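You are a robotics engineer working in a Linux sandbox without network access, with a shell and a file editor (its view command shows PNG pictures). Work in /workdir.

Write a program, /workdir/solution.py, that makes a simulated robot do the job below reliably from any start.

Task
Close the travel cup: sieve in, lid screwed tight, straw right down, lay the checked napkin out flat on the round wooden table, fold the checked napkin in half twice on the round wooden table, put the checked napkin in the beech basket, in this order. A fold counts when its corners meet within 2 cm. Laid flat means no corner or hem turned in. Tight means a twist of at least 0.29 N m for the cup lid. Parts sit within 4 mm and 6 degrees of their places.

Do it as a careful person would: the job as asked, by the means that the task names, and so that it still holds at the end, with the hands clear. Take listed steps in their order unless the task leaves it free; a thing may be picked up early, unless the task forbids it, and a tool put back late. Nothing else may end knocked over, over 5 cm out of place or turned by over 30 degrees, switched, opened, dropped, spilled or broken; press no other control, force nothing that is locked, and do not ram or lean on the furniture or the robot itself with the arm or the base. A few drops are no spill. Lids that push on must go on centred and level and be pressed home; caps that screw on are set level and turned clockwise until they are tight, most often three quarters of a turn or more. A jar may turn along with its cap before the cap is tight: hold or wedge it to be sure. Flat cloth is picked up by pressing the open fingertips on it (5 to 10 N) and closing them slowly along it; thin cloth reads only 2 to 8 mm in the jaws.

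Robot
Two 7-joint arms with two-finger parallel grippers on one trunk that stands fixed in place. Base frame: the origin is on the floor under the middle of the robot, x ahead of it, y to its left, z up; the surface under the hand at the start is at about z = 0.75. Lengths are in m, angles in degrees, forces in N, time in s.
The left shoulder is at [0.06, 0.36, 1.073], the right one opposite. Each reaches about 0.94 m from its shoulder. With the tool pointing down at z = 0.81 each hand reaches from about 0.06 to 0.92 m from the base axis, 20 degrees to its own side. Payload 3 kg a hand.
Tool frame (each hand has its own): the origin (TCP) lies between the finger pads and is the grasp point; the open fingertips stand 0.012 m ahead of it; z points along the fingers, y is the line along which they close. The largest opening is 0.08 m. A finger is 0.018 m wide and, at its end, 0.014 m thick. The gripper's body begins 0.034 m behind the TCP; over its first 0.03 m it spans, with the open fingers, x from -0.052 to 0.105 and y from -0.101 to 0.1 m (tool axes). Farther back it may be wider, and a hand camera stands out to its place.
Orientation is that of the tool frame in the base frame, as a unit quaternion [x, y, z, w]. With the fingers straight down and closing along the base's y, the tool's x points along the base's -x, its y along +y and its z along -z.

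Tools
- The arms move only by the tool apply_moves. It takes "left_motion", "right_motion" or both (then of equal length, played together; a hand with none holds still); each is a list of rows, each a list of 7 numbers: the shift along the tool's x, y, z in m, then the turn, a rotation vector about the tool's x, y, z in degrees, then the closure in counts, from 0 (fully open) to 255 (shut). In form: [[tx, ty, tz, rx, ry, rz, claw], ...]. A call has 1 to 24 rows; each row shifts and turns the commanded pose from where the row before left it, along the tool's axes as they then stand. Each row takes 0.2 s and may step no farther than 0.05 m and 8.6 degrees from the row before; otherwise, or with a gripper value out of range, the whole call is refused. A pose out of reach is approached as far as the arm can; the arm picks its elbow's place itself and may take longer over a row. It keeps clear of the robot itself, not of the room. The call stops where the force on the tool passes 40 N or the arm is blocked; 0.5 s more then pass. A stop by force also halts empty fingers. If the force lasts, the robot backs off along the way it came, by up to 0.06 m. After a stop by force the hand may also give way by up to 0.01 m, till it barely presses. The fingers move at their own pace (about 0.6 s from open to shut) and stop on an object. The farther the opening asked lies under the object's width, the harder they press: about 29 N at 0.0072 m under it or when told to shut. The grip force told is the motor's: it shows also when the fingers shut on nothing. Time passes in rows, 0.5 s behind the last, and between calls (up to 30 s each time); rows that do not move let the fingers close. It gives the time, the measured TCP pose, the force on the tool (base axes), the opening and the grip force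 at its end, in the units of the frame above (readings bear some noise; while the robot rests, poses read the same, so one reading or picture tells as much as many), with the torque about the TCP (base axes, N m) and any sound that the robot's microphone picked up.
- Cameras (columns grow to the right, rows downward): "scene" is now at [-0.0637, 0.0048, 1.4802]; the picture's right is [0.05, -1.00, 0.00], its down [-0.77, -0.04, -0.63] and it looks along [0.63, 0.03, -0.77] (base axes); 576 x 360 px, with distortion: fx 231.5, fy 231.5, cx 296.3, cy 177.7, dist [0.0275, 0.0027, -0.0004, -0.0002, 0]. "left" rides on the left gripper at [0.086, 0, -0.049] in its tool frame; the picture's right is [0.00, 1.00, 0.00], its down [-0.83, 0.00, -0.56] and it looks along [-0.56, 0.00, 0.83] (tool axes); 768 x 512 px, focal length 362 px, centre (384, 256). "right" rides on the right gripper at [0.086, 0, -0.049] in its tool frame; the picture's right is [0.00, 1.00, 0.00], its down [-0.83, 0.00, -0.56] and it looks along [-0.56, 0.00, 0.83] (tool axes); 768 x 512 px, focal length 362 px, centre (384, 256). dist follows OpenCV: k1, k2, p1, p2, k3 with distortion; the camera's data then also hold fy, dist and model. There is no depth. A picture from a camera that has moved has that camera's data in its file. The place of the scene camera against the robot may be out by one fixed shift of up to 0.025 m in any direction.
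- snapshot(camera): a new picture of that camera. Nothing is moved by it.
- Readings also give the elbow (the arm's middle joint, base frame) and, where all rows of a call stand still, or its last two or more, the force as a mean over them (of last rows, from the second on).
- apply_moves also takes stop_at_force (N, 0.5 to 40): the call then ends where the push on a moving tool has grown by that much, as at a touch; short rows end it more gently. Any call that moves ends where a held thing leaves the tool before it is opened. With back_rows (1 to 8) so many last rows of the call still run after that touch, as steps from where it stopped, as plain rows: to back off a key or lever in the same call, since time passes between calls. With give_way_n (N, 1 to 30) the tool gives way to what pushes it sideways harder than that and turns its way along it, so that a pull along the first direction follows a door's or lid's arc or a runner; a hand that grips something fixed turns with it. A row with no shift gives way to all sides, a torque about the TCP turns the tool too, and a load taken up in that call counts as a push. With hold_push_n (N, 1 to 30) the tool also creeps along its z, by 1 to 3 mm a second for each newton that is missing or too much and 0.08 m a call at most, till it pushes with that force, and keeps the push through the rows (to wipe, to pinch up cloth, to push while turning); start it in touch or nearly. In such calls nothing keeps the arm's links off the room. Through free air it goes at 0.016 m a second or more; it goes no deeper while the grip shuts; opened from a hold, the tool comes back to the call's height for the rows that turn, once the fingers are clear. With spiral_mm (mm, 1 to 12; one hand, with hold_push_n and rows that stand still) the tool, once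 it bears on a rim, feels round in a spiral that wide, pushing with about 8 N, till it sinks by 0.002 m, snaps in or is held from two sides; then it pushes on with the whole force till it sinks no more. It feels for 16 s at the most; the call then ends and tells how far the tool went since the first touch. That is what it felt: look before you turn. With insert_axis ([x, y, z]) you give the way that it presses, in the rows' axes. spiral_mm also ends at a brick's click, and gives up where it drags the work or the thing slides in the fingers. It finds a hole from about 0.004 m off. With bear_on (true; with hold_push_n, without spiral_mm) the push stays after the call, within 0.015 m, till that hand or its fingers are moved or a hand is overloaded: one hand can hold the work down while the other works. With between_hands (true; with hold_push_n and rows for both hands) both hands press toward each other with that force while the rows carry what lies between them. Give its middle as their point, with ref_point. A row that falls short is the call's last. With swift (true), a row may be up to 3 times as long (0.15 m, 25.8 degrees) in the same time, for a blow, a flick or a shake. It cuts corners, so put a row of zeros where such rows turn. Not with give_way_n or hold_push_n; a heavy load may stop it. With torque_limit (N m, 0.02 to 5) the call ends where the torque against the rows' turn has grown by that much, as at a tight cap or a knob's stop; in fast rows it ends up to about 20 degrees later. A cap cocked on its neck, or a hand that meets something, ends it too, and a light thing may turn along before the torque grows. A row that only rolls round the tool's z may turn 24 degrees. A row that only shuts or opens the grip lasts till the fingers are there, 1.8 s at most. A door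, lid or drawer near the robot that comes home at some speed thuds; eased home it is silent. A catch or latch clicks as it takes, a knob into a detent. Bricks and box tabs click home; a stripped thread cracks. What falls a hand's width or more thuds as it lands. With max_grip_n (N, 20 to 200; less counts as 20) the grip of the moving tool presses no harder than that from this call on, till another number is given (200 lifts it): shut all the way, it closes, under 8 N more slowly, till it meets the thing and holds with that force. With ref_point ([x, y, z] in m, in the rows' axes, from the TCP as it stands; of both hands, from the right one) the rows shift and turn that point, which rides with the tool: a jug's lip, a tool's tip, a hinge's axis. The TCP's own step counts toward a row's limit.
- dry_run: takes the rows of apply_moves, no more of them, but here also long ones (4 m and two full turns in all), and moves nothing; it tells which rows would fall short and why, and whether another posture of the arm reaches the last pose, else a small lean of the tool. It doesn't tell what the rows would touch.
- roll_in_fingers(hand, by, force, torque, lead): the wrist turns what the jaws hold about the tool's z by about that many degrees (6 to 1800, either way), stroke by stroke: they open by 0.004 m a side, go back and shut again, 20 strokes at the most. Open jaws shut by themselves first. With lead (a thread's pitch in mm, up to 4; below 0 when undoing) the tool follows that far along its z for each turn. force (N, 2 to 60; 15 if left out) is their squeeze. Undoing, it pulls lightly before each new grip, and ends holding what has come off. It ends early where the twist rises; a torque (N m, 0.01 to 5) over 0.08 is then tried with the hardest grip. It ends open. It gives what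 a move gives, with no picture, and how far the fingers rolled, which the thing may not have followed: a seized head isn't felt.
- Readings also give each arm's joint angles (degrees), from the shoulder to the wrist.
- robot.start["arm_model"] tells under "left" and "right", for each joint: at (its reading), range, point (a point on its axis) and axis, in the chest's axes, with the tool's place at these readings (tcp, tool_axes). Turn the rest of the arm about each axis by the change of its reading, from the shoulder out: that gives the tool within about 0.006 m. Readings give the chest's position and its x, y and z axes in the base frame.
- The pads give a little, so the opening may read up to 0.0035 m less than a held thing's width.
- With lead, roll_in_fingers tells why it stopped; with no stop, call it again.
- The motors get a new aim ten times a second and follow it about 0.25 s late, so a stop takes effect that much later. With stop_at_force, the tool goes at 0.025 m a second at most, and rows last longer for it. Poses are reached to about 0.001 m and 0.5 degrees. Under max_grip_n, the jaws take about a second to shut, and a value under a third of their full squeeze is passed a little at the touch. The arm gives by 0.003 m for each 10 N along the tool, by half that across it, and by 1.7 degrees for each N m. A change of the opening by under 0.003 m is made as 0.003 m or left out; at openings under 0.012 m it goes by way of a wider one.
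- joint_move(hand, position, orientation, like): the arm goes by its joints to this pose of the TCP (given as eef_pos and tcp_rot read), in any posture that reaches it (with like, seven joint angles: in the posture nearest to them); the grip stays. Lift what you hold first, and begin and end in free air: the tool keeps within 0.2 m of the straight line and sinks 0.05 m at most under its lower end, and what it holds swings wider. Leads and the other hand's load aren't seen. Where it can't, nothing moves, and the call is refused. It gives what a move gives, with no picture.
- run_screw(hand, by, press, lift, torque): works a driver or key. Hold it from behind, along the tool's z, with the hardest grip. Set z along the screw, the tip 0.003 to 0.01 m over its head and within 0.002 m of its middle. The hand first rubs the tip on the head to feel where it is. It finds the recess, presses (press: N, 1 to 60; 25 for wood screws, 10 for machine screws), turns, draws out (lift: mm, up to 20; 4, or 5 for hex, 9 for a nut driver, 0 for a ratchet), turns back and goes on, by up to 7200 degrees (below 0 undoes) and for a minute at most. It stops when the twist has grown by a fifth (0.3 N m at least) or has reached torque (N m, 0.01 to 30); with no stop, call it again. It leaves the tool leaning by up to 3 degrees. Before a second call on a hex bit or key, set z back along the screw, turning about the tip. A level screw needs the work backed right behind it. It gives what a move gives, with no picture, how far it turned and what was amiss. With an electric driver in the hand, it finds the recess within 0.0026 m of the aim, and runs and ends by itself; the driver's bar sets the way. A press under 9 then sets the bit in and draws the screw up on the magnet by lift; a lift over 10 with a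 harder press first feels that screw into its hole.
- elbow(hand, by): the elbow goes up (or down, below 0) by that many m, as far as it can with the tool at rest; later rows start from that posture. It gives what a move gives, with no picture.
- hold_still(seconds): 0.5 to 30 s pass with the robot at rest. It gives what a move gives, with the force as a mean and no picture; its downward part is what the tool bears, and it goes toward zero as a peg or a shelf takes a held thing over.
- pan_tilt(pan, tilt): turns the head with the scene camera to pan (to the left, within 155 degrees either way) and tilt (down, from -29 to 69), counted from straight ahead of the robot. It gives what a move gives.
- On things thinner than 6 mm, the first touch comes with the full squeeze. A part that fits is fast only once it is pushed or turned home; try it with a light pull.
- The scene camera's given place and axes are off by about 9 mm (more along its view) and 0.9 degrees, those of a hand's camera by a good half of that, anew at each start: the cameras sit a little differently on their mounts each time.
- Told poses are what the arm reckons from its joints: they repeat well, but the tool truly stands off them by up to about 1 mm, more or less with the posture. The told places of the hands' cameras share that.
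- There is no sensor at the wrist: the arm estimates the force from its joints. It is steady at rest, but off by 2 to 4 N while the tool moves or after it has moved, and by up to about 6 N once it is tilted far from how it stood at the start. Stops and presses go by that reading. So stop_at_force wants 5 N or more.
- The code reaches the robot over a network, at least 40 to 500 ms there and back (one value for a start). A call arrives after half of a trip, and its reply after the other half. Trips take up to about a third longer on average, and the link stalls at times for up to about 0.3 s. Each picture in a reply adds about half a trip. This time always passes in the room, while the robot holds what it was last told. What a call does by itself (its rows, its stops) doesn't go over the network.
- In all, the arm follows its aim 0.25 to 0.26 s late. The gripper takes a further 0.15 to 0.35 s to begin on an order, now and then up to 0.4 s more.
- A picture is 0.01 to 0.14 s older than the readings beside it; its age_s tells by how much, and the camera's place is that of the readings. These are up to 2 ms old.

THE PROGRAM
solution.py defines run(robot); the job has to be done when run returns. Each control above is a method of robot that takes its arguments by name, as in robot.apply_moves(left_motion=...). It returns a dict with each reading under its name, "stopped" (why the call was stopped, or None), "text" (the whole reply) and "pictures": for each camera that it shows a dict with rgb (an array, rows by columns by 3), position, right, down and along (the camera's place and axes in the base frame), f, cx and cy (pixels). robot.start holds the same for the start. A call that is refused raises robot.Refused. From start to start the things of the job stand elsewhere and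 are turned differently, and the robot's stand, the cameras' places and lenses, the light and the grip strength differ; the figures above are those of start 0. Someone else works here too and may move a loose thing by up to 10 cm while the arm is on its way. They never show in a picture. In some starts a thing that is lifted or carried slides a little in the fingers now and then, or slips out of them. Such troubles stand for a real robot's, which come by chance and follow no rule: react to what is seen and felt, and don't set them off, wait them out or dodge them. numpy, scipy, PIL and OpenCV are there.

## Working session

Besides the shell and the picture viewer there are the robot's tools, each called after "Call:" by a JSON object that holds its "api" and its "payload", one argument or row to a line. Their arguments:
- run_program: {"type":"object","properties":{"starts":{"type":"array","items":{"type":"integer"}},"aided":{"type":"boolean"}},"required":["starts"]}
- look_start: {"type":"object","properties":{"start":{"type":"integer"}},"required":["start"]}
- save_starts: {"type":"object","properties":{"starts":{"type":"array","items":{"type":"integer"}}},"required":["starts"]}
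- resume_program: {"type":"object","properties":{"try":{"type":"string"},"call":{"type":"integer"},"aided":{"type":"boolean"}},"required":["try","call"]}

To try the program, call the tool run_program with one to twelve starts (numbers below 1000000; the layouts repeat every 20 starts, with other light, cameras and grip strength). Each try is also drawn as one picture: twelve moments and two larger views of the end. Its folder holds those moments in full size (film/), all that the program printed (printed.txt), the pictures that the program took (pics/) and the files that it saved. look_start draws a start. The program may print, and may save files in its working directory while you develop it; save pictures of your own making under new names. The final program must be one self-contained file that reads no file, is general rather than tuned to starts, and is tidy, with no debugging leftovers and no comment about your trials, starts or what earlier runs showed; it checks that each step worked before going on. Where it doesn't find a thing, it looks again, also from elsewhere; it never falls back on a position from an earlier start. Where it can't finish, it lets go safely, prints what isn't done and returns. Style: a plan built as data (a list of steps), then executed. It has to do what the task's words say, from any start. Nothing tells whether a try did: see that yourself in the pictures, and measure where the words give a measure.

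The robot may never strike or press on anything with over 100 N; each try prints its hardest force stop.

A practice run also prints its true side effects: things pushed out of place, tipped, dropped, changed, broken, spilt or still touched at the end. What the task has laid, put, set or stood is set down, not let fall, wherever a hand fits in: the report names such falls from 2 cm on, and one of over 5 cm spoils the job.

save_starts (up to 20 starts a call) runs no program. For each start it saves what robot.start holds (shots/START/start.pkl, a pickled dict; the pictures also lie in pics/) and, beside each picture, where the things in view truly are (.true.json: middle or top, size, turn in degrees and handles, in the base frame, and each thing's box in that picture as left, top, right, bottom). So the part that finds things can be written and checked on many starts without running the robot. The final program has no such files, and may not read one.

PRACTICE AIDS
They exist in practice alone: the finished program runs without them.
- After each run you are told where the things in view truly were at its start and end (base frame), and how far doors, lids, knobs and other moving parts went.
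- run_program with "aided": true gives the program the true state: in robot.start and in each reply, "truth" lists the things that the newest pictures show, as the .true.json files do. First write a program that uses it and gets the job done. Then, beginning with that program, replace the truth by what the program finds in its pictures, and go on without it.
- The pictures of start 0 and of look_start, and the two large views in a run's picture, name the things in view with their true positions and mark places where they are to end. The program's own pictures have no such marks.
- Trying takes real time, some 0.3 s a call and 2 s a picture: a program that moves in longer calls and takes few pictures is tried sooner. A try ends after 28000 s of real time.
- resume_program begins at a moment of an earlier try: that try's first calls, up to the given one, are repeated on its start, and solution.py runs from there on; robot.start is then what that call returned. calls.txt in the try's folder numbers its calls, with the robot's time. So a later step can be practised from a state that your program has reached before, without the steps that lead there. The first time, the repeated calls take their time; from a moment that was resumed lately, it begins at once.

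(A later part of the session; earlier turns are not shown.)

```bash
cd /workdir && cat src/h_cloth.py
```

```text
# ---------------------------------------------------------------- the napkin's steps

TOUCH = TABLE + 0.016
HELD = TABLE + 0.028
HALF = NAPKIN / 2
BASKET_FLOOR = TABLE + 0.005
CRAMPED = 0.37  # nearer than this to its shoulder, a hand presses unsteadily


def square_outline(long, wide):
    corners = rectangle(long, wide, 0.001)
    return np.vstack([corners[::8], hull(corners, corners[:, :2], 40)[0]])


def side_lengths(quad):
    return length(quad - np.roll(quad, -1, 0))


def best_choice(cost, bounds):
    return differential_evolution(cost, bounds, popsize=8, maxiter=40, tol=0, atol=3e-5, polish=False, seed=0).x


def side_by_side(middle, z, azimuth, half, pitch=0.0, splay=0.0, **more):
    """Waypoints for both hands, abreast of each other and with their cameras outward.

    `pitch` leans the fingers forward; `splay` leans the wrists apart, the right one 3 degrees less than the left.
    """
    forward, left = unit(azimuth), unit(azimuth + 90)
    leans = {"left": -splay * left, "right": max(splay - 3, 0) * left}
    return {hand: dict(to=at(middle + SIDE[hand] * half * left, z), azimuth=azimuth + 90 * SIDE[hand],
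                       lean=pitch * forward + leans[hand], **more) for hand in HANDS}


def by_hand(*stages):
    """Turn stages that give each hand a waypoint into a list of waypoints for each hand."""
    return {hand: [stage[hand] for stage in stages] for hand in stages[0]}


class NapkinWork:
    """Flattens, folds and stows the napkin.

    The work is done in a lane: the free square of the table that lies nearest to the robot.
    """

    CORNER_INSETS, CORNER_SPAN = {"left": 0.018, "right": 0.018}, 0.04
    PINCH_INSET, PINCH_SPAN, PINCH_PUSH = 0.011, 0.049, 14
    END_INSET, END_SPAN, END_PUSH, END_TILT = 0.015, 0.078, 22, 0.7
    SHORT_FLAP, USUAL_FLAP, CARRY, LAY_INSET = 0.048, 0.069, 0.055, 0.013
    LAYING = [(0, 0.35), (0.15, 0.2), (0.262, 0.095), (0.318, 0.05), (0.336, 0.035)]
    STROKE_PUSH, DRAW_PUSH, DRAW_TILT = 14, 12, 0.8
    OVERHANG, EDGE_LEAN, EDGE_GAP = 0.044, 50, 0.012

    def __init__(self, arms, scene):
        self.arms, self.scene = arms, scene
        self.centre, self.azimuth, self.seen, self.white = None, 0.0, None, {}
        self.fold_azimuth, self.loose_corner, self.floor, self.elbow = 0.0, None, TABLE, ELBOW_UP

    # -- looking

    def lane(self, along, across=0.0, z=TABLE):
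        return at(self.centre + along * unit(self.azimuth) + across * unit(self.azimuth + 90), z)

    def choose_lane(self):
        square, near = square_outline(NAPKIN, NAPKIN), self.scene.napkin_place if self.centre is None else self.centre

        def cost(choice):
            gap = self.scene.free(placed(square, np.r_[choice[:2], 0, 0, 0, choice[2]])).min()
            return -min(gap, 0.012) + 0.02 * length(choice[:2]) + 1e-4 * abs(choice[2])

        choice = best_choice(cost, [(near[0] - 0.15, near[0] + 0.15), (near[1] - 0.2, near[1] + 0.2), (-20, 20)])
        self.centre, self.azimuth = at(choice, TABLE), choice[2]

    def napkin_in(self, view, height=0.001, near=None):
        others, colour = (self.scene.bodies().values(), pale) if self.floor == TABLE else ((), unwooden)
        return Napkin(view, self.scene.napkin_place if near is None else near, others, self.floor + height, colour)

    def look(self, target=None, distance=0.42, height=0.001):
        """Look down on the whole napkin with the right hand, from elsewhere if the first view misses some of it."""
        target = self.lane(0) if target is None else at(target, TABLE)
        self.keep_left_clear()
        self.set_elbow(ELBOW_UP)
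        self.seen = None
        for farther in (0.0, 0.05, 0.12):
            sight = looking_at(target, distance + farther, self.azimuth + 180, 24, 10)
            view = self.scene.view_from("right", dict(sight, jaws=OPEN))
            for name in ("tray", "basket", "lid"):
                self.scene.watch(view, name)
            try:
                self.seen = self.napkin_in(view, height)
            except Failed:
                continue
            target = self.scene.napkin_place = self.seen.middle
            if self.seen.whole:
                break
        if self.seen is None:
            raise Failed("the napkin is not to be seen")
        return self.seen

    def keep_left_clear(self):
        rest = self.lane(-0.15, 0.41, 1.0)
        if self.arms.place("left")[1] < rest[1] - 0.02:
            self.scene.travel("left", dict(to=rest, azimuth=90, lean=LEVEL, jaws=OPEN))

    def set_elbow(self, elbow):
        """Bring the right arm into a posture, unless it has that one and has not drifted far from it."""
        if elbow != self.elbow or abs(self.arms.state["right_joint angles"][2] - elbow[2]) > 70:
            self.scene.travel("right", dict(to=(0.47, -0.46, 1.0), azimuth=270, lean=LEVEL, jaws=OPEN))
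            self.arms.swing("right", elbow)
            self.elbow = elbow

    # -- handling

    def land(self, spots, push=8):
        """Set the fingertips down on their spots."""
        for hand, spot in spots.items():
            self.scene.travel(hand, dict(spot, z=TABLE + 0.085))
        self.arms.move({hand: [dict(z=spot["to"][2] + 0.02), dict(z=spot["to"][2], rows=2)]
                        for hand, spot in spots.items()})
        self.arms.press({hand: [dict(rows=4)] for hand in spots}, push)
        if max(self.arms.place(hand)[2] for hand in spots) > TOUCH + self.floor - TABLE + 0.0045:
            raise Failed("something keeps the fingers off the table")

    def slide(self, spot, azimuth, jaws, *way):
        """Draw the cloth over the table under the right hand's fingertips."""
        self.land({"right": dict(to=at(spot, TOUCH), azimuth=azimuth, lean=LEVEL, jaws=jaws)})
        self.arms.press({"right": [*way, dict(rows=1)]}, 8.5, step=0.012, turn=4)
        self.arms.go("right", dict(z=TABLE + 0.07))

    def take_up(self, spots, closing, push):
        """Land, close the jaws along the cloth and lift it a little; `closing` gives a hand's next waypoints.

        Jaws that stick on a ridge of cloth ease off and close again. Where a hand gets no hold, the cloth is spread out.
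        """
        arms = self.arms
        self.land(spots)
        for _ in range(4):
            if not arms.feel({hand: closing(hand) for hand in spots}, hold_push_n=push, max_grip_n=20):
                break
        arms.each(spots, dict(z=HELD, lean=LEVEL), dict(rows=2), max_grip_n=200)
        for hand in list(spots) * 2:
            if 0.008 < arms.width(hand) < 0.02:
                arms.go(hand, dict(z=TOUCH + 0.003, rows=2), dict(jaws=arms.width(hand) + 0.006), dict(jaws=0),
                        dict(z=HELD, rows=2), dict(rows=2))
        if not self.holds_cloth(spots):
            self.spread(spots)
            raise Failed("the fingers get no hold on the cloth")

    def spread(self, spots):
        """Put the gathered cloth down and open the jaws along it, back to the spots where they landed."""
        arms = self.arms
        arms.move({hand: [dict(z=spot["to"][2] + 0.003, lean=spot["lean"], rows=2)] for hand, spot in spots.items()})
        arms.press({hand: [dict(rows=3), dict(to=spot["to"][:2], jaws=spot["jaws"], rows=10), dict(rows=2)]
                    for hand, spot in spots.items()}, 8)
        arms.each(spots, dict(z=TABLE + 0.07))

    def holds_cloth(self, hands=HANDS):
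        return all(0.0008 < self.arms.width(hand) < 0.012 for hand in hands)

    def check_grip(self, hands=HANDS):
        if not self.holds_cloth(hands):
            raise Failed("the cloth has slipped out of the jaws")

    def scoop(self, hems, inward, span, push=12, tilt=2, z=TOUCH):
        """Take hems: one finger pins the cloth while the other comes from the bare table and gathers it."""
        def closing(hand):
            left = max(self.arms.width(hand) - 0.013, 0)
            gather = dict(jaws=0.013 if left else 0, by=left / 2 * inward, rows=1 + int(left / 0.0045))
            return [gather, dict(jaws=0, by=0.004 * inward * (self.arms.width(hand) > 0.005)), dict(rows=2)]

        spots = {}
        for hand, hem in hems.items():
            spot = reaching(hand, at(hem + (span / 2 - 0.003) * inward, z), heading(inward) + 90 * SIDE[hand],
                            np.cross(inward, UP), 0.004)
            spots[hand] = dict(spot, lean=spot["lean"] + tilt * inward, jaws=span)
        self.take_up(spots, closing, push)

    def draw_top(self, hem):
        """Pin the lower layers at a hem with one finger and draw the top layer up to it with the other."""
        way, obstacles = min(hem.short - 0.004, 0.04), self.scene.obstacles()
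        place = at(hem.place - (hem.short + 0.019) / 2 * hem.outward, TOUCH + 0.001 + self.floor - TABLE)
        spots = [reaching("right", place, heading(hem.outward) + turn, np.cross(hem.outward, UP), 0.004)
                 for turn in (-90, 90)]
        spots = [dict(spot, lean=spot["lean"] - self.DRAW_TILT * hem.outward, jaws=hem.short + 0.014) for spot in spots]
        spot = max(spots, key=lambda spot: min(clearance(obstacles, spot), 0.006)
                   - 1e-5 * abs(wrap(spot["azimuth"] - MID_AZIMUTH["right"])))
        if clearance(obstacles, spot) > 0.003:
            self.land({"right": spot}, self.DRAW_PUSH)
            draw = dict(jaws=spot["jaws"] - way, by=way / 2 * hem.outward, rows=1 + int(way / 0.003))
            self.arms.feel({"right": [draw, dict(rows=2)]}, hold_push_n=self.DRAW_PUSH, max_grip_n=20)
            self.arms.go("right", dict(by=0.05 * UP))

    def even_out(self, hems):
        """Draw the top layer out wherever it ends short; `hems` looks how the layers meet."""
        for _ in range(3):
            hem = max(hems(), key=lambda hem: hem.short)
            if hem.short < 0.014:
                break
            self.draw_top(hem)

    def between_hands(self):
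        """The middle between the hands, the direction square to their line, and half their spacing."""
        left, right = map(self.arms.place, HANDS)
        return (left + right) / 2, heading(left - right) - 90, length(left - right) / 2

    def carrying(self, keys, step, hinged=False):
        """Waypoints for both hands through keys of (middle, height, azimuth, half spacing), leaning as reach asks."""
        keys = np.array([np.r_[middle[:2], rest] for middle, *rest in keys])
        ways = {hand: [] for hand in HANDS}
        for before, after in zip(keys, keys[1:]):
            count = 1 + int((length((after - before)[:3]) + 0.003 * abs(after - before)[3]) / step)
            for key in np.linspace(before, after, count + 1)[1:]:
                for hand, pose in side_by_side(at(key), *key[2:]).items():
                    ways[hand].append(reaching(hand, pose["to"], pose["azimuth"], unit(key[3]) if hinged else None))
        return ways

    def carry(self, *keys, step=0.025, hinged=False):
        self.arms.move(self.carrying(keys, step, hinged), step=1.5 * step)
        self.check_grip()

    def lift_off(self):
        self.arms.move({hand: [dict(by=0.05 * UP), dict(by=0.09 * UP + 0.04 * unit(self.azimuth + 135 * SIDE[hand]))]
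                        for hand in HANDS})

    # -- laying it out flat

    def open_corner(self, napkin, hand, partner=None):
        """The open corner that suits a hand best; with a partner, one to the right of it that shares a hem with it."""
        corners = [corner for corner in napkin.corners() if corner.doubt < 0.48]
        if partner is not None:
            corners = [corner for corner in corners if (corner.white_hems - partner.white_hems) % 2
                       and (partner.tip - corner.tip) @ unit(self.azimuth + 90) > 0.2]
        if not corners:
            raise Failed("no corner of the napkin lies open")
        best = self.lane(-HALF, SIDE[hand] * HALF)
        return min(corners, key=lambda corner: length(corner.tip - best) + corner.doubt / 3)

    def draw_out(self, napkin):
        """Draw a corner out of the heap, to where the left hand can take it."""
        corner, toward = self.open_corner(napkin, "left"), unit(self.azimuth + 105)
        spot = corner.tip + 0.028 * unit(corner.inward)
        least = 0.11 if napkin.area < 0.6 * NAPKIN ** 2 else 0.0
        way = next((way for way in np.arange(least, 0.3, 0.005) if spare_reach(
            "left", dict(to=spot + way * toward + 0.01 * UP, azimuth=60, lean=LEVEL)) > 0.012), least)
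        if way:
            self.slide(spot, corner.inward - 90, 0.012, dict(by=way * toward))
        return bool(way)

    def take_corner(self, hand, corner):
        inward = corner.inward + 45 * SIDE[hand]
        hem = corner.tip + self.CORNER_INSETS[hand] * unit(inward - 90 * SIDE[hand])
        self.scoop({hand: hem}, unit(inward), self.CORNER_SPAN)

    def drape(self):
        """Lift the held hem till the napkin hangs free, then lay it down from its far hem toward the robot."""
        arms, azimuth, (left, right) = self.arms, self.azimuth, map(self.CORNER_INSETS.get, HANDS)
        half, across = HALF - (left + right) / 2, (right - left) / 2
        middle, start, now = self.between_hands()
        top, apart = (self.lane(-0.06), TABLE + 0.37, azimuth), min(half - 0.012 - now, 0.02)
        arms.move({hand: [dict(by=0.012 * UP + apart * unit(start + 90 * SIDE[hand]))] for hand in HANDS})
        self.carry((middle, HELD + 0.012, start, now + apart), (middle, TABLE + 0.055, start, now + apart),
                   (self.lane(-0.07), TABLE + 0.17, azimuth, half - 0.012), (*top, half - 0.012), step=0.03)
        arms.feel(self.carrying([(*top, half - 0.012), (*top, half + 0.002)], 0.025), stop_at_force=5)
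        half, far = self.between_hands()[2] - 0.002, 0.195
        while spare_reach("left", reaching("left", self.lane(far, across + half, TABLE + 0.35), 90)) < 0.003:
            far -= 0.005
        curve = [(self.lane(far - back, across), TABLE + height, azimuth, half) for back, height in self.LAYING]
        self.carry((*top, half), curve[0], step=0.03)
        arms.each(HANDS, dict(rows=3))
        self.carry(*curve)
        arms.each(HANDS, dict(jaws=0.06, by=-0.025 * unit(azimuth), rows=5), dict(rows=1), dict(z=TABLE + 0.06), step=0.01)
        self.lift_off()

    def flatten(self):
        self.choose_lane()
        napkin = self.look()
        if self.draw_out(napkin):
            napkin = self.look()
        first = self.open_corner(napkin, "left")
        near = self.open_corner(napkin, "right", first).tip
        self.scene.travel("right", dict(to=self.lane(-0.02, -0.2, 1.0), azimuth=self.azimuth + 230))
        self.take_corner("left", first)
        for _ in range(3):
            view = self.scene.view_from("right", looking_at(at(near, TABLE), 0.30, self.azimuth + 230, 20, 8))
            second = self.open_corner(self.napkin_in(view), "right", first)
            with suppress(Failed):
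                self.take_corner("right", second)
                break
        self.check_grip()
        self.drape()
        far_left, far_right = self.look().quad(self.azimuth)[:2]
< truncated lines 292-428 >
...    way, turn = [], goal[1] - start[1]
        for share in np.linspace(0, 1, 10)[1:]:
            straight = start[0] + share * (goal[0] - start[0])
            places = grid(straight, 0.06 * (share < 1), 0.004).reshape(-1, 3)
            turned = placed(outline, [0, 0, 0, 0, 0, start[1] + share * turn])
            gaps = self.scene.free(places[:, None] + turned, overhang).min(1)
            worth = np.minimum(gaps, 0.012) - 0.1 * length(places - straight)
            way.append(dict(to=places[worth.argmax(), :2], turn=turn / 9))
        self.slide(start[0], start[1] + grip_turn, OPEN, *way)

    def turn_strip(self, napkin):
        """Turn the strip end on to the robot and slide it to where both hands can fold it."""
        obstacles = self.scene.obstacles()
        obstacles = obstacles[length((obstacles - self.centre)[:, :2]) < 0.35]
        along, across, skew, _ = best_choice(
            lambda c: self.fold_cost(self.lane(c[0], c[1]), self.azimuth + c[2], c[3], obstacles),
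            [(-0.04, 0.17), (-0.09, 0.09), (-12, 12), (0, 0.2)])
        start = (napkin.quad(self.fold_azimuth).mean(0), self.fold_azimuth)
        goal = self.scene.napkin_place, self.fold_azimuth = self.lane(along, across), self.azimuth + skew
        self.glide(square_outline(NAPKIN + 0.01, HALF + 0.005), start, goal, 270)

    def fold_twice(self):
        """Take the strip's near end by both corners and lay it on the far end."""
        self.turn_strip(self.seen)
        self.take_end(self.look())
        grips = self.lay_end(*self.carry_over())
        self.keep_left_clear()
        for share in (0.5, 0.96, 0):
            self.unroll((1 - share) * grips["right"] + share * grips["left"])

    def take_end(self, napkin):
        """Scoop up the strip's near end and draw it back as far as the fold needs."""
        far_left, far_right, near_right, near_left = quad = napkin.quad(self.fold_azimuth)
        azimuth = self.fold_azimuth = heading(far_left + far_right - near_left - near_right)
        forward, left, obstacles = unit(azimuth), unit(azimuth + 90), self.scene.obstacles()
        drag = min(np.arange(0, 0.2, 0.004), key=lambda drag: self.fold_cost(quad.mean(0), azimuth, drag, obstacles))
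        hems = {}
        for hand, corner in (("right", near_right), ("left", near_left)):
            outward = SIDE[hand] * left
            side = napkin.edge(corner + 0.04 * (forward - outward), outward, 0.035)
            hems[hand] = napkin.edge(side - self.END_INSET * outward, -forward)
        self.set_elbow(ELBOW_OUT)
        self.scoop(hems, forward, self.END_SPAN, self.END_PUSH, self.END_TILT, TOUCH + 0.001)
        middle, start, half = self.between_hands()
        self.arms.move(by_hand(side_by_side(middle - 0.3 * drag * forward, HELD, start, half - 0.0005, 0, 5),
                               side_by_side(middle - drag * forward, HELD, start, half - 0.0005, -6, 6)), step=0.015)
        self.scene.napkin_place, self.loose_corner = quad.mean(0) - drag * forward, far_right - drag * forward

    def see_far_corner(self):
        """Bring the strip's far right corner up to date from the right hand's camera."""
        self.check_grip()
        napkin = self.napkin_in(self.scene.view("right"), 0.003, self.loose_corner)
        tip = napkin.tip(self.loose_corner, unit(self.fold_azimuth - 45))
        self.loose_corner = self.loose_corner if tip is None else tip

    def gathered(self, hand):
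        """How much cloth the jaws have gathered, give or take whole checks, by the pattern ahead of them."""
        forward, inward = unit(self.fold_azimuth), unit(self.fold_azimuth - 90 * SIDE[hand])
        ahead = at(self.arms.place(hand), TABLE + 0.003) + 0.06 * forward - 0.008 * inward
        return -seam(self.scene.view(hand), ahead, forward, inward, not self.white["left"]) - 0.06

    def over_far_end(self, flap, stagger, back, z, pitch, splay, **more):
        """Waypoints that far back from where the held end is to be pinned: a flap's length short of the far end.

        The left hand is ahead of the right one by the stagger. Both keep room for opening their jaws.
        """
        forward, left, obstacles = unit(self.fold_azimuth), unit(self.fold_azimuth + 90), self.scene.obstacles()
        half = np.sqrt(self.between_hands()[2] ** 2 - stagger ** 2 / 4)
        middle = self.loose_corner - (flap + back) * forward + (self.LAY_INSET + half) * left
        poses = side_by_side(middle, z, self.fold_azimuth, half, pitch, splay, **more)
        poses["left"]["to"] += stagger * forward
        for pose in list(poses.values()) * 10:
            if clearance(obstacles, dict(pose, to=pose["to"] + 0.02 * forward, jaws=0.04)) < 0.003:
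                pose["to"] -= 0.003 * forward
        return poses

    def carry_over(self):
        """Carry the held end over the strip; returns the flap and the stagger that will make the two ends meet.

        A flap is the cloth that the jaws have gathered. What is left of the strip tells how many checks it holds.
        """
        arms, (middle, start, half), azimuth = self.arms, self.between_hands(), self.fold_azimuth
        taut, gathered = {hand: at(arms.place(hand)) for hand in HANDS}, {hand: self.gathered(hand) for hand in HANDS}
        over, forward = partial(self.over_far_end, self.USUAL_FLAP, 0), unit(azimuth)
        arms.move(by_hand(side_by_side(middle + 0.01 * forward, HELD + 0.007, start, half, -6, 6),
                          side_by_side(middle + self.CARRY * forward, HELD + self.CARRY, start, half, 0, 6),
                          over(self.CARRY, TOUCH + self.CARRY, 0, 6), over(0.03, TOUCH + 0.035, 4, 4),
                          {hand: dict(rows=2) for hand in HANDS}), step=0.015)
        self.see_far_corner()
        rest = at(self.loose_corner) + self.END_INSET * unit(azimuth + 90) - taut["right"]
        self.fold_azimuth += np.clip(wrap(heading(rest) - azimuth), -6, 6)
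        flap = (NAPKIN - length(rest) + wrap(gathered["right"], NAPKIN - length(rest), CHECK)) / 2
        longer = wrap(gathered["left"], max(0.058, flap - 0.012), CHECK) - flap
        stagger = (taut["left"] - taut["right"]) @ unit(self.fold_azimuth) - 2 * longer
        return flap + 0.001, np.clip(stagger, -0.026, 0.026) * (abs(longer) > 0.008)

    def lay_end(self, flap, stagger):
        """Pin the held end down, anew if the strip has shifted under it, and let go; returns where the hands were."""
        arms, forward, over = self.arms, unit(self.fold_azimuth), partial(self.over_far_end, flap, stagger)
        for _ in range(3):
            arms.move(by_hand(over(0.035, TOUCH + 0.038, 4, 4), over(0.001, TOUCH + 0.005, 4, 3),
                              over(0, TOUCH + 0.003, 4, 3, rows=2)), step=0.015)
            arms.press({hand: [dict(rows=4)] for hand in HANDS}, 6)
            self.see_far_corner()
            if length((over(0, TOUCH, 4, 3)["right"]["to"] - arms.place("right"))[:2]) < 0.0065:
                break
            arms.each(HANDS, dict(by=0.008 * UP))
        grips = {hand: arms.place(hand) for hand in HANDS}
        arms.press({hand: [dict(jaws=0.04, by=0.019 * forward + 0.001 * UP, rows=4), dict(rows=2)] for hand in HANDS}, 6)
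        arms.each(HANDS, dict(z=TOUCH + 0.009, rows=2), dict(z=TOUCH + 0.06), step=0.015)
        self.lift_off()
        return grips

    def unroll(self, place):
        """Lay the gathered hem out: one finger pins the cloth while the other strokes on, and so up to the hem."""
        arms, azimuth, forward = self.arms, self.fold_azimuth, unit(self.fold_azimuth)
        hem = np.clip((self.loose_corner - place) @ forward - 0.008, 0.035, 0.076)

        def stance(z, behind, ahead, pitch, rows=1):
            """The waypoint with the two fingers that far ahead of the place, and leaning forward by the pitch."""
            slope, jaws = np.sin(np.radians(pitch)), ahead - behind
            shift = (behind + jaws / 2 - 0.012 * slope) * forward + (jaws / 2 + 0.01) * abs(slope) * UP
            return dict(to=at(place, z) + shift, azimuth=azimuth - 90, lean=pitch * forward, jaws=jaws, rows=rows)

        start = (-0.05, -0.046, 0.8)
        stroke = [(-0.05, -0.015, 0.8, 4), (-0.05, 0.03, 10, 6), (-0.05, 0.03, 10), (-0.05, 0.03, 0, 3)]
        step = [(-0.05, 0.03, -5, 2), (0, 0.03, -8, 5), (0, 0.03, -8), (0, 0.03, 0.8, 2)]
        iron = [(0, hem, 0.8, 4), (0, hem, -1, 2), (0, hem, -1, 3)]
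        self.land({"right": stance(TOUCH + 0.003, *start)}, self.STROKE_PUSH)
        z = arms.aim["right"][2] - stance(0, *start)["to"][2]
        arms.press({"right": [stance(z, *key) for key in stroke + step + iron]}, self.STROKE_PUSH)
        arms.go("right", dict(by=0.01 * UP), dict(z=TOUCH + 0.06))

    def packet(self):
        """Look down on the napkin folded twice; returns its quad, with its own four corners at the second place."""
        napkin = self.look(self.loose_corner + 0.1 * unit(self.fold_azimuth + 135), 0.36, 0.005)
        quad = napkin.quad(self.fold_azimuth)
        self.loose_corner, self.fold_azimuth = quad[1], heading(quad[3] - quad[1]) - 135
        return quad

    def packet_hems(self):
        """How the layers meet at the loose corners of the napkin folded twice."""
        tip, white = self.packet()[1], (not self.white["left"], not self.white["far"])
        return self.seen.hems(tip, (self.fold_azimuth + 180, self.fold_azimuth + 90), white)

    def is_packet(self):
        return side_lengths(self.packet()).max() < HALF + 0.04 and self.seen.checks >= 20

    def packet_corners_meet(self):
        """Whether the top layer neither ends short nor, by the packet's size, hides the others."""
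        along, across = (hem.short for hem in self.packet_hems())
        sides = side_lengths(self.seen.quad(self.fold_azimuth)) - HALF
        return np.hypot(max(along, 2 * (sides[1] - 0.0035)), max(across, sides[0] - 0.002)) < 0.024

    # -- into the basket

    def stow(self):
        """Take the packet by its four corners together and lay it along a diagonal of the basket."""
        if self.floor != TABLE:
            raise Failed("the napkin lies askew in the basket")
        self.find_basket()
        edge, inward = self.slide_to_edge(self.packet())
        self.take_at_edge(edge, inward)
        self.lay_in_basket(inward)

    def find_basket(self):
        scene = self.scene
        sight = looking_at(scene.place("basket"), 0.36, self.azimuth + 180, 24, 10)
        if not scene.refind([scene.view_from("right", sight)], "basket"):
            raise Failed("the basket is not to be seen")

    def under_edge(self, edge, inward, out, height, jaws=OPEN, **more):
        """The waypoint with the right hand's lower fingertip that far outside the table's edge and above it."""
        pose = dict(azimuth=inward + 90, lean=self.EDGE_LEAN * unit(inward), jaws=jaws, **more)
        tip = edge - out * unit(inward) + height * UP
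        return dict(pose, to=tip + tool_axes(pose["azimuth"], pose["lean"]) @ (0, jaws / 2, -0.012))

    def slide_to_edge(self, quad):
        """Slide the packet till its loose corners hang over the table's edge; returns that place and the way in."""
        table, square = self.scene.place("table"), square_outline(HALF + 0.008, HALF + 0.008)
        to_middle, toward = length(quad[1] - quad.mean(0)), heading(SHOULDER["right"] - table)

        def layout(bearing, skew):
            edge, inward = table + TABLE_RADIUS * unit(bearing), bearing - 180 + skew
            return edge, inward, edge + (to_middle - self.OVERHANG) * unit(inward)

        def cost(choice):
            edge, inward, middle = layout(*choice)
            room = self.scene.free(placed(square, np.r_[middle, 0, 0, inward - 135]), 0.08).min()
            reach = spare_reach("right", self.under_edge(edge, inward, 0.045, 0))
            return -min(room, 0.012) - 0.15 * min(reach, 0.08) + 5e-5 * abs(choice[1])

        edge, inward, middle = layout(*best_choice(cost, [(toward % 360 + 5, toward % 360 + 45), (-10, 18)]))
        start, goal = (quad.mean(0), self.fold_azimuth), (middle, wrap(inward - 135, self.fold_azimuth - 90))
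        self.glide(square, start, goal, 225, 0.08)
        self.scene.napkin_place, self.fold_azimuth = goal
        self.loose_corner = middle - to_middle * unit(inward)
        return edge, inward

    def take_at_edge(self, edge, inward):
        """Hook the lower finger under the hanging corners, raise them and shut the jaws on them."""
        arms, at_edge = self.arms, partial(self.under_edge, edge, inward)
        self.scene.travel("right", dict(to=edge + 0.2 * UP + 0.05 * unit(inward), azimuth=inward + 90, jaws=OPEN))
        arms.swing("right", ELBOW_IN, at_edge(0.03, 0.11))
        arms.go("right", at_edge(0.045, 0.05), at_edge(0.048, -0.052), dict(rows=1))
        arms.feel({"right": [at_edge(0.007, -0.052)]}, stop_at_force=6)
        arms.go("right", at_edge(0.008, -0.03), at_edge(0.01, -0.012), at_edge(self.EDGE_GAP, 0.002), dict(rows=1),
                step=0.008)
        arms.go("right", at_edge(self.EDGE_GAP, 0.002, 0.013, rows=10), at_edge(self.EDGE_GAP, 0.002, 0), dict(rows=2),
                max_grip_n=200)
        arms.go("right", dict(by=0.04 * UP + 0.005 * unit(inward)), step=0.015)
        self.check_grip(["right"])

    def lay_in_basket(self, inward):
        arms, basket, flap = self.arms, self.scene.place("basket"), self.OVERHANG - self.EDGE_GAP
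        hang = HALF * np.sqrt(2) - flap + 0.004
        top, near = TOUCH + hang, flap - 0.105

        def laying(azimuth):
            return [reaching("right", at(basket + along * unit(azimuth), z), azimuth + 90) for along, z in (
                (0.135, top + 0.055), (0.135, top), (near + 0.025, TABLE + 0.055), (near, TABLE + 0.035))]

        azimuth = wrap(self.scene.poses["basket"][5] + 45, inward, 90)
        arms.go("right", dict(by=0.5 * hang * unit(inward), z=top + 0.05, lean=LEVEL), dict(rows=3), step=0.02)
        way = laying(azimuth)
        arms.go("right", way[0], dict(rows=4), *way[1:], step=0.015, turn=5)
        self.check_grip(["right"])
        arms.go("right", dict(jaws=0.022, by=-0.009 * unit(azimuth), rows=5), dict(by=-0.022 * unit(azimuth), rows=4),
                dict(rows=1), dict(z=TABLE + 0.1))
        self.floor, self.scene.napkin_place = BASKET_FLOOR, basket
        self.loose_corner, self.fold_azimuth = basket - 0.12 * unit(azimuth), azimuth - 135

    def is_stowed(self):
        return self.is_packet() and self.scene.outside("basket", self.seen.outline).max() < -0.002

    def let_go(self):
        """Set down whatever cloth the hands hold, open them and raise them."""
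        arms = self.arms
        for hand in HANDS:
            if 0.0008 < arms.width(hand) < 0.02 and arms.aim[hand][2] > HELD + 0.03:
                arms.feel({hand: [dict(z=HELD + 0.03)]}, stop_at_force=10)
        arms.feel({hand: [dict(jaws=0.05), dict(rows=3), dict(z=max(arms.aim[hand][2], 0.88))] for hand in HANDS})
```

```bash
cd /workdir && cat src/y_plan.py src/z_practice.py; cat tools/build.sh; cat tmp/x41.py tmp/x45.py tmp/x46.py | head -150
```

```text
# ---------------------------------------------------------------- the plan

# A step that `spoils` may undo the one before it when it fails; the plan then goes back as far as is needed.
Step = namedtuple("Step", "name do check let_go tries spoils", defaults=(False,))


def make_plan(scene, cup, napkin):
    even_strip, even_packet = partial(napkin.even_out, napkin.strip_hems), partial(napkin.even_out, napkin.packet_hems)
    return [
        Step("find the things", scene.survey, scene.is_known, lambda: None, 3),
        Step("put the sieve in", partial(cup.seat, "sieve"), partial(cup.is_seated, "sieve"), cup.let_go, 6),
        Step("set the lid on", partial(cup.seat, "lid"), partial(cup.is_seated, "lid"), cup.let_go, 6),
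        Step("screw the lid tight", cup.screw_lid, cup.is_lid_tight, cup.let_go, 5),
        Step("put the straw right down", cup.insert_straw, cup.is_straw_down, cup.let_go, 6),
        Step("lay the napkin out flat", napkin.flatten, napkin.is_flat, napkin.let_go, 6),
        Step("fold the napkin once", napkin.fold_once, napkin.is_strip, napkin.let_go, 4, True),
        Step("match the corners of the napkin's first fold", even_strip, napkin.strip_corners_meet, napkin.let_go, 2),
        Step("fold the napkin twice", napkin.fold_twice, napkin.is_packet, napkin.let_go, 3, True),
        Step("match the corners of the napkin's second fold", even_packet, napkin.packet_corners_meet, napkin.let_go, 2),
        Step("put the napkin in the basket", napkin.stow, napkin.is_stowed, napkin.let_go, 3, True),
        Step("match the corners of the stowed napkin", even_packet, napkin.packet_corners_meet, napkin.let_go, 2),
    ]


def execute(plan, troubles):
    """Work through the plan; returns the names of the steps that are not done."""
    def still_holds(step):
        with suppress(*troubles):
            return step.check()

    failures, index = Counter(), 0
    while index < len(plan):
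        step = plan[index]
        try:
            step.do()
            if not step.check():
                raise Failed("it does not look right")
            index += 1
        except troubles as trouble:
            print(f"Could not {step.name}: {trouble}")
            with suppress(*troubles):
                step.let_go()
            failures[step.name] += 1
            if failures[step.name] == step.tries:
                break
            while plan[index].spoils and not still_holds(plan[index - 1]):
                index -= 1
    return [step.name for step in plan[index:]]


def run(robot):
    arms = Arms(robot)
    scene = Scene(arms)
    undone = execute(make_plan(scene, CupWork(arms, scene), NapkinWork(arms, scene)), (Failed, robot.Refused))
    print("Not done: " + "; ".join(undone) if undone else "The job is done.")

# ================= practice only =================
import json, pickle, sys, traceback, builtins, time, os
IDS={0.5548: 0, 0.4359: 1, 0.5278: 2, 0.5493: 3, 0.6294: 4, 0.6533: 5, 0.5137: 6, 0.5022: 7, 0.591: 8, 0.509: 9, 0.5123: 10, 0.4705: 11, 0.6115: 12, 0.5555: 13, 0.5399: 14, 0.5135: 15, 0.5473: 16, 0.5563: 17, 0.5921: 18, 0.606: 19}
SHIFT={**dict.fromkeys((0,2,3,6,8,14,16),(0,0)),1:(.05,.1),7:(.05,.1),4:(0,.05),11:(0,.05),5:(.05,-.05),**dict.fromkeys((9,12,13,17,18,19),(.05,.05)),10:(-.1,.1),15:(.1,0)}
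def log(*a):
    with open('log.txt','a') as f: builtins.print(*a,file=f)
def say(*a): log('SAY',*a)
def mm(v): return str(np.round(np.array(v,float)*1000).astype(int).tolist()).replace(' ','')
def spread(T): return int(round(1000*max(np.linalg.norm(a-c) for a in T for c in T)))
class Spy:
    def __init__(s,robot,sid,calls=0):
        s.r=robot; s.start=robot.start; s.Refused=robot.Refused; s.n=calls; s.O=np.r_[SHIFT[sid],0]; s.things={}; s.last=robot.start; s.T=None; s.cup=True
    def where(s):
        return '<'.join([f.name for f in traceback.extract_stack()[::-1] if f.name not in('where','call','snapshot','feel','follow','press','move','go','each','view','view_from','<dictcomp>','carry','do','check','execute','<listcomp>','<lambda>','run','practise','<module>')][:3])
    def snapshot(s,camera):
        r=s.r.snapshot(camera=camera); s.n+=1; w=s.where()
        for x in r.get('truth',[]): s.things[x['name'].split()[-1]]=x
        x=next((x for x in r.get('truth',[]) if x['name']=='checked napkin'),None)
        if x: s.T=np.array(x['own_corners'])-s.O
        cupwork=[f"{k}{mm(np.array(y['centre'])-s.O)}"+(f"t{y['tilt']}" if y['tilt'] else '') for y in r.get('truth',[]) if (k:=y['name'].split()[-1]) in('cup','sieve','lid','straw')] if s.cup else []
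        log(f'#{s.n} PIC {camera} {w}',*(cupwork if s.cup else (mm(s.T),x['lies_open'],x['top_z']) if x else ()))
        with open('snaps.jsonl','a') as f: f.write(json.dumps(dict(cam=camera,tag=w,call=s.n,truth=r.get('truth',[]),t=s.last['time'],pos=list(map(float,r['pictures'][camera]['position'])),**{k:s.last[k] for k in s.last if k.endswith(('eef_pos','tcp_rot','width'))}),default=lambda a:np.array(a).tolist())+'\n')
        return r
    def __getattr__(s,name):
        def call(**k):
            L=s.last=getattr(s.r,name)(**k); s.n+=1
            out=[f"{h[0]}{mm(L[h+'_eef_pos']-s.O)} F{np.round(L[h+'_force']).astype(int).tolist()} T{L[h+'_ft_torque'][2]} w{L[h+'_width']} g{L[h+'_grasp_force']:.0f} q{np.round(L[h+'_joint angles']).astype(int).tolist()}".replace(', ',',') for h in HANDS if h+'_motion' in k or k.get('hand')==h]
            extra=[l[:200] for l in L['text'].split('\n') if not l.startswith(('left_','right_','left joints','right joints','time','chest','head','truth','stop'))]
            log(f"#{s.n} t{L['time']:.0f} {s.where()}",*out,(L['stopped'] or '').split('; the commanded')[0][:160],*extra)
            return L
        return call
def report(spy,name):
    T=spy.T; x=spy.things.get('napkin')
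    if T is None: return
    if 'flat' in name: say('FLAT',x['lies_open'],mm(T.mean(0)[:2]))
    if 'once' in name or 'first' in name: say('F1',mm([(T[3]-T[0])[:2],(T[2]-T[1])[:2]]))
    if any(k in name for k in('twice','second','basket','stowed')): say('IN' if 'basket' in name or 'stowed' in name else 'F2',spread(T),mm(T-T[3])[1:-9],x['top_z'],mm(T[3][:2]))
def practise(robot,tweak=None,resume=None,lenient=True,skip=()):
    """tweak(plan,spy,arms,scene,cup,napkin,sid) -> plan; resume: state file"""
    global print
    st=pickle.load(open(resume,'rb')) if resume else None
    sid=st['sid'] if st else IDS.get(robot.start['left_eef_pos'][0],0)
    spy=Spy(robot,sid,st['n'] if st else 0); arms=Arms(spy); scene=Scene(arms); napkin=NapkinWork(arms,scene); cup=CupWork(arms,scene); print=say
    if st:
        arms.aim=st['aim']; scene.__dict__.update(st['scene']); napkin.__dict__.update(st['napkin']); cup.__dict__.update(st['cup'])
    plan=[s for s in make_plan(scene,cup,napkin) if not any(k in s.name for k in skip)]
    if tweak: plan=tweak(plan,spy,arms,scene,cup,napkin,sid)
    keep=lambda o:{k:v for k,v in o.__dict__.items() if k not in('arms','scene','seen') and not k.isupper() and not callable(v)}
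    def wrapped(step):
        cloth='napkin' in step.name; key=next((k for k in('sieve','tight','lid','straw','flat','once','twice','first','second','stowed','basket') if k in step.name),step.name.split()[0])
        def do():
            pickle.dump(dict(sid=sid,n=spy.n,aim=arms.aim,scene=keep(scene),napkin=keep(napkin),cup=keep(cup)),open(f"state_{key}_{spy.n}.pkl",'wb')); log('STEP',step.name,spy.n); spy.cup=not cloth
            try: step.do()
            except Failed: log(traceback.format_exc(-4)); raise
        def check():
            ok=step.check(); report(spy,step.name)
            if key in('first','second','stowed'): q=napkin.seen.quad(napkin.fold_azimuth); log('SIDES',mm(length(q-np.roll(q,-1,0))),napkin.seen.checks)
            if key=='tight': say('twist',round(cup.twist,2))
            if not ok and cloth and lenient: say('CHECK SAYS NO')
            return ok or (cloth and lenient)
        return step._replace(do=do,check=check,tries=(1 if cloth else 3) if lenient else step.tries)
    hems=Napkin.hems
    def spied(self,*a):
        h=hems(self,*a); log('HEMS',mm([x.short for x in h]),round(float(self.top_corner(*a)[1]),2)); return h
    Napkin.hems=spied
    say(sid)
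    for part in ([[s for s in plan if ('napkin' in s.name)==c] for c in(False,True)] if lenient else [plan]):
        try: say('undone',len(execute([wrapped(s) for s in part],(Failed,robot.Refused))),'t',round(spy.last['time'])); cup.park_left()
        except Exception as e: log(traceback.format_exc()); say('CRASH',repr(e)[:100])
#!/bin/bash
# build.sh [experiment file] : solution.py from src parts (+ practice wrapper and experiment)
cd /workdir
if [ -n "$1" ]; then cat src/[a-y]_*.py src/z_practice.py $1 > solution.py; else cat src/[a-y]_*.py > solution.py; fi
python3 -m py_compile solution.py && wc -l solution.py
SKIP=()
def run(robot): practise(robot,None,skip=SKIP)

INSET={0:.03,1:.03,5:.03,10:.03,15:.03,2:.03,4:.04,9:.04,3:.04,6:.04,7:.04,12:.04}
def virtual(scene):
    ob=scene.obstacles
    def obstacles(*but):
        keep=dict(scene.poses); real=ob(*but)
        if 'cup' not in keep: return real
        for nm,z in(('sieve',.889),('lid',.893),('straw',.948)): scene.poses[nm]=np.r_[at(scene.place('cup'),z),0,0,0]
        both=np.vstack([ob(*but),real[real[:,2]>.9]]); scene.poses.update(keep); return both
    scene.obstacles=obstacles; scene.watch=lambda *a:None
def instrument(n,spy,arms):
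    co,sf,bl=n.carry_over,n.see_far_corner,Napkin.bluntness
    def carry_over():
        g=[wrap(n.gathered(h),.058,CHECK) for h in HANDS]; az=n.fold_azimuth; r=co(); say('G',mm(g),'flap,stag',mm(r),'psi',round(n.fold_azimuth-az,1)); return r
    def see():
        sf(); f=unit(n.fold_azimuth); v=n.loose_corner-arms.place('right'); t=v if spy.T is None else spy.T[0]+spy.O-arms.place('right'); say('d',mm([v@f,v@np.cross(UP,f)]),mm([t@f])); spy.snapshot('left')
    def blunt(self,c): b=bl(self,c); log('BLUNT',mm([b])); return b
    n.carry_over,n.see_far_corner,Napkin.bluntness=carry_over,see,blunt
def tweak(plan,spy,arms,scene,cup,n,sid):
    virtual(scene); instrument(n,spy,arms); n.CORNER_INSET=INSET[sid]
    return [s for s in plan if not any(k in s.name for k in('sieve','lid','straw'))]
SKIP=()
def run(robot): practise(robot,tweak,lenient=True,skip=SKIP)

def virtual(scene):
    ob=scene.obstacles
    def obstacles(*but):
        keep=dict(scene.poses); real=ob(*but)
        if 'cup' not in keep: return real
        for nm,z in(('sieve',.889),('lid',.893),('straw',.948)): scene.poses[nm]=np.r_[at(scene.place('cup'),z),0,0,0]
        both=np.vstack([ob(*but),real[real[:,2]>.9]]); scene.poses.update(keep); return both
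    scene.obstacles=obstacles; scene.watch=lambda *a:None
def instrument(n,spy,arms):
    co,sf,ga,fl=n.carry_over,n.see_far_corner,n.gathered,n.is_flat
    def gathered(h): g=ga(h); say(h[0],mm([wrap(g,.058,CHECK)])); return g
    def carry_over():
        az=n.fold_azimuth; r=co(); say('flap,stag',mm(r),'psi',round(n.fold_azimuth-az,1)); return r
    def see():
        sf(); f=unit(n.fold_azimuth); v=n.loose_corner-arms.place('right'); say('d',mm([v@f,v@np.cross(UP,f)]))
    def flat():
        ok=fl(); say('BL',mm([n.seen.bluntness(c) for c in n.seen.quad(n.azimuth)]),n.seen.checks); return ok
    n.carry_over,n.see_far_corner,n.gathered,n.is_flat=carry_over,see,gathered,flat
def tweak(plan,spy,arms,scene,cup,n,sid):
    virtual(scene); instrument(n,spy,arms); n.CORNER_INSETS={'left':.04,'right':.018}
    return [s._replace(tries=3) for s in plan if any(k in s.name for k in('flat','once'))]
SKIP=()
def run(robot): practise(robot,tweak,resume='/workdir/runs/042_start6/state_once_71.pkl',lenient=False,skip=SKIP)
```

```bash
cd /workdir && sed -n 286,432p src/h_cloth.py
```

```text
            with suppress(Failed):
                self.take_corner("right", second)
                break
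        self.check_grip()
        self.drape()
        far_left, far_right = self.look().quad(self.azimuth)[:2]
        far, forward = (far_left + far_right) / 2, unit(self.azimuth)
        pull = self.lane(HALF) - far
        pull += max(0.02 - pull @ forward, 0) * forward
        skew = wrap(heading(far_left - far_right) - 90 - self.azimuth)
        self.slide(far - 0.03 * forward, self.azimuth + 180, OPEN, dict(by=at(pull), turn=-skew, rows=2))

    def is_flat(self):
        napkin = self.look()
        tips = np.array([corner.tip for corner in napkin.corners() if corner.doubt < 0.6]).reshape(-1, 3)
        quad = napkin.quad(self.azimuth)
        sharp = all(length(tips - corner).min(initial=1) < 0.0135 and napkin.bluntness(corner) < 0.0072
                    for corner in quad)
        return sharp and napkin.checks >= 98 and side_lengths(quad).min() > NAPKIN - 0.015

    # -- the first fold

    def midline_spots(self, napkin):
        """Where the hands pinch the two ends of the line that halves the napkin."""
        far_left, far_right, near_right, near_left = napkin.quad(self.azimuth)
        left, back = normed(far_left + near_left - far_right - near_right), normed(near_left - far_left)
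        self.white = {"far": napkin.has_white_hem(-back), "left": napkin.has_white_hem(left)}
        ends = {}
        for hand, far, near in (("left", far_left, near_left), ("right", far_right, near_right)):
            outward, along = SIDE[hand] * left, normed(near - far)
            end = napkin.edge((far + near) / 2 - 0.04 * outward, outward)
            ends[hand] = end + seam(napkin.view, end, along, -outward, self.white["far"], napkin.others) * along
        left = normed(ends["left"] - ends["right"])
        return {hand: dict(to=at(end - self.PINCH_INSET * SIDE[hand] * left, TOUCH + 0.001),
                           azimuth=heading(SIDE[hand] * left), lean=LEVEL, jaws=self.PINCH_SPAN)
                for hand, end in ends.items()}

    def margins(self, stages, obstacles):
        """The least reach to spare and the least room from the things about that the hands have at these waypoints."""
        poses = [pair for stage in stages for pair in stage.items()]
        return min(spare_reach(*pair) for pair in poses), min(clearance(obstacles, pose) for _, pose in poses)

    def tent_curve(self, along, across, skew):
        """The keys by which the napkin, hanging from its midline, is laid down that far from the usual place."""
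        azimuth, hang = self.azimuth + skew, HALF - self.PINCH_SPAN / 2 + 0.012
        end = self.lane(along - hang - 0.01, across)
        sweep = [(hang + 0.04, hang + 0.045), (hang + 0.04, hang + 0.015)]
        slope = [(height + 0.016, height) for height in np.linspace(hang - 0.012, 0.045, 6)]
        return [(end + ahead * unit(azimuth), TABLE + height, azimuth)
                for ahead, height in [*sweep, *slope, (0.01, 0.03), (0, 0.022)]]

    def tent_cost(self, along, across, skew, obstacles):
        curve = self.tent_curve(along, across, skew)
        end, _, azimuth = curve[-1]
        stages = [{hand: dict(reaching(hand, pose["to"], pose["azimuth"], unit(azimuth)), jaws=0)
                   for hand, pose in side_by_side(*key, HALF - self.PINCH_INSET).items()} for key in curve]
        pitches = np.array([pose["lean"] @ unit(azimuth) for stage in stages for pose in stage.values()])
        strip = placed(square_outline(HALF, NAPKIN), np.r_[end + 0.055 * unit(azimuth), 0, 0, azimuth])
        gap = min(*self.margins(stages, obstacles), self.scene.free(strip, 0.015).min())
        return (-min(gap, 0.008) + 0.01 * (abs(along) + abs(across))
                + 1e-4 * (abs(skew) + 0.5 * pitches.max() - 2 * min(pitches.min() + 8, 0)))

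    def draw_within_reach(self):
        """Slide the flat napkin toward the robot as far as the hands need to get at its midline."""
        forward, obstacles, spots = unit(self.azimuth), self.scene.obstacles(), self.midline_spots(self.seen)
        back = max(np.arange(0, 0.1, 0.005), key=lambda back: min(0.003, *self.margins(
            [{hand: dict(spot, to=spot["to"] - back * forward) for hand, spot in spots.items()}], obstacles)) - back / 15)
        if back:
            spot = self.seen.quad(self.azimuth)[2:].mean(0) + 0.03 * forward
            while min(spare_reach("right", dict(to=at(spot - back * forward, TOUCH), azimuth=180, lean=LEVEL)),
                      self.scene.free(spot - back * forward)) < 0.005:
                spot += 0.005 * forward
            self.slide(spot, self.azimuth + 180, OPEN, dict(by=-back * forward, rows=2))
            self.look()

    def pinch_midline(self):
        spots = self.midline_spots(self.seen)
        if length((spots["right"]["to"] - SHOULDER["right"])[:2]) < CRAMPED + 0.08:
            self.set_elbow(ELBOW_OUT)
        self.take_up(dict(reversed(spots.items())), lambda hand: [dict(jaws=0), dict(rows=2)], self.PINCH_PUSH)

    def fold_once(self):
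        """Lift the napkin by its midline, so that both halves hang alike, and lay it down toward the robot."""
        arms, obstacles = self.arms, self.scene.obstacles()
        self.draw_within_reach()
        curve = self.tent_curve(*best_choice(lambda choice: self.tent_cost(*choice, obstacles),
                                             [(-0.03, 0.06), (-0.03, 0.03), (-12, 12)]))
        self.pinch_midline()
        middle, start, half = self.between_hands()
        curve, half = [(*key, half - 0.0005) for key in curve], half - 0.0005
        forward = unit(curve[0][2])
        self.carry((middle, HELD, start, half), (middle, curve[0][1], start, half), curve[0], step=0.02, hinged=True)
        arms.each(HANDS, dict(rows=3))
        self.carry(*curve, step=0.015, hinged=True)
        arms.each(HANDS, dict(jaws=0.03, by=-0.013 * forward - 0.001 * UP, rows=3),
                  dict(by=-self.PINCH_SPAN / 3 * forward + 0.003 * UP, rows=2), dict(z=TABLE + 0.05), step=0.012)
        self.lift_off()
        self.fold_azimuth, self.scene.napkin_place = curve[0][2] + 90, curve[-1][0] + HALF / 3 * forward

    def strip_hems(self):
        """How the layers meet at the two open corners of the napkin folded once."""
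        napkin, white = self.look(self.scene.napkin_place, 0.35, 0.002), self.white
        _, far, near, _ = napkin.quad(self.fold_azimuth)
        along = self.fold_azimuth = heading(far - near)
        self.loose_corner = far
        return (napkin.hems(far, (along + 90, along + 180), (white["far"], white["left"]))
                + napkin.hems(near, (along + 90, along), (white["far"], not white["left"])))

    def is_strip(self):
        napkin = self.look(self.scene.napkin_place, 0.35, 0.002)
        return napkin.area < 0.62 * NAPKIN ** 2 and napkin.checks >= 40

    def strip_corners_meet(self):
        """Whether the top layer neither ends short nor, by the strip's size, hides the other."""
        short = max(hem.short for hem in self.strip_hems())
        far, right, near, _ = side_lengths(self.seen.quad(self.fold_azimuth))
        return short < 0.021 and right < NAPKIN + 0.022 and max(far, near) < HALF + 0.016

    # -- the second fold

    def fold_stages(self, near, azimuth, drag):
        """The hands' waypoints that matter when the strip's end at `near` is scooped, drawn back and carried over."""
        half, start, end = HALF / 2 + 0.005 - self.END_INSET, self.USUAL_FLAP - drag, NAPKIN - drag - self.SHORT_FLAP
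        stages = [(-0.005, TOUCH, 0, 0, 0), (0.036, TOUCH, 0, 0, OPEN), (start, HELD, -8, 6, 0),
                  (start + self.CARRY, HELD + self.CARRY, 0, 6, 0), (end - 0.075, TOUCH + self.CARRY, 0, 6, 0),
                  (end, TOUCH, 6, 3, 0), (end + 0.02, TOUCH, 8, 3, 0.04), (end + 0.02, TOUCH + 0.05, 8, 3, 0.04)]
        return [side_by_side(near + along * unit(azimuth), z, azimuth, half, pitch, splay, jaws=jaws)
                for along, z, pitch, splay, jaws in stages]

    def fold_cost(self, middle, azimuth, drag, obstacles):
        forward = unit(azimuth)
        strip = placed(square_outline(NAPKIN + 0.01, HALF + 0.005), np.r_[middle, 0, 0, azimuth])
        end = middle + (HALF / 2 - drag) * forward
        packet = placed(square_outline(HALF + 0.01, HALF + 0.01), np.r_[end, 0, 0, azimuth])
        stages = self.fold_stages(middle - HALF * forward, azimuth, drag)
        reach, room = self.margins(stages, obstacles)
        ease = 0.008 + 0.2 * (length((stages[0]["right"]["to"] - SHOULDER["right"])[:2]) - CRAMPED)
        gaps = np.minimum([self.scene.free(np.vstack([strip, packet])).min(), reach, room - 0.008, ease], 0.008)
        return -gaps.sum() + 0.025 * drag - 0.018 * middle[0] + 1e-4 * abs(azimuth - self.azimuth)

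    def glide(self, outline, start, goal, grip_turn, overhang=0.02):
        """Slide the folded cloth past the things about; `start` and `goal` each give its middle and its azimuth."""
        way, turn = [], goal[1] - start[1]
        for share in np.linspace(0, 1, 10)[1:]:
            straight = start[0] + share * (goal[0] - start[0])
            places = grid(straight, 0.06 * (share < 1), 0.004).reshape(-1, 3)
            turned = placed(outline, [0, 0, 0, 0, 0, start[1] + share * turn])
```

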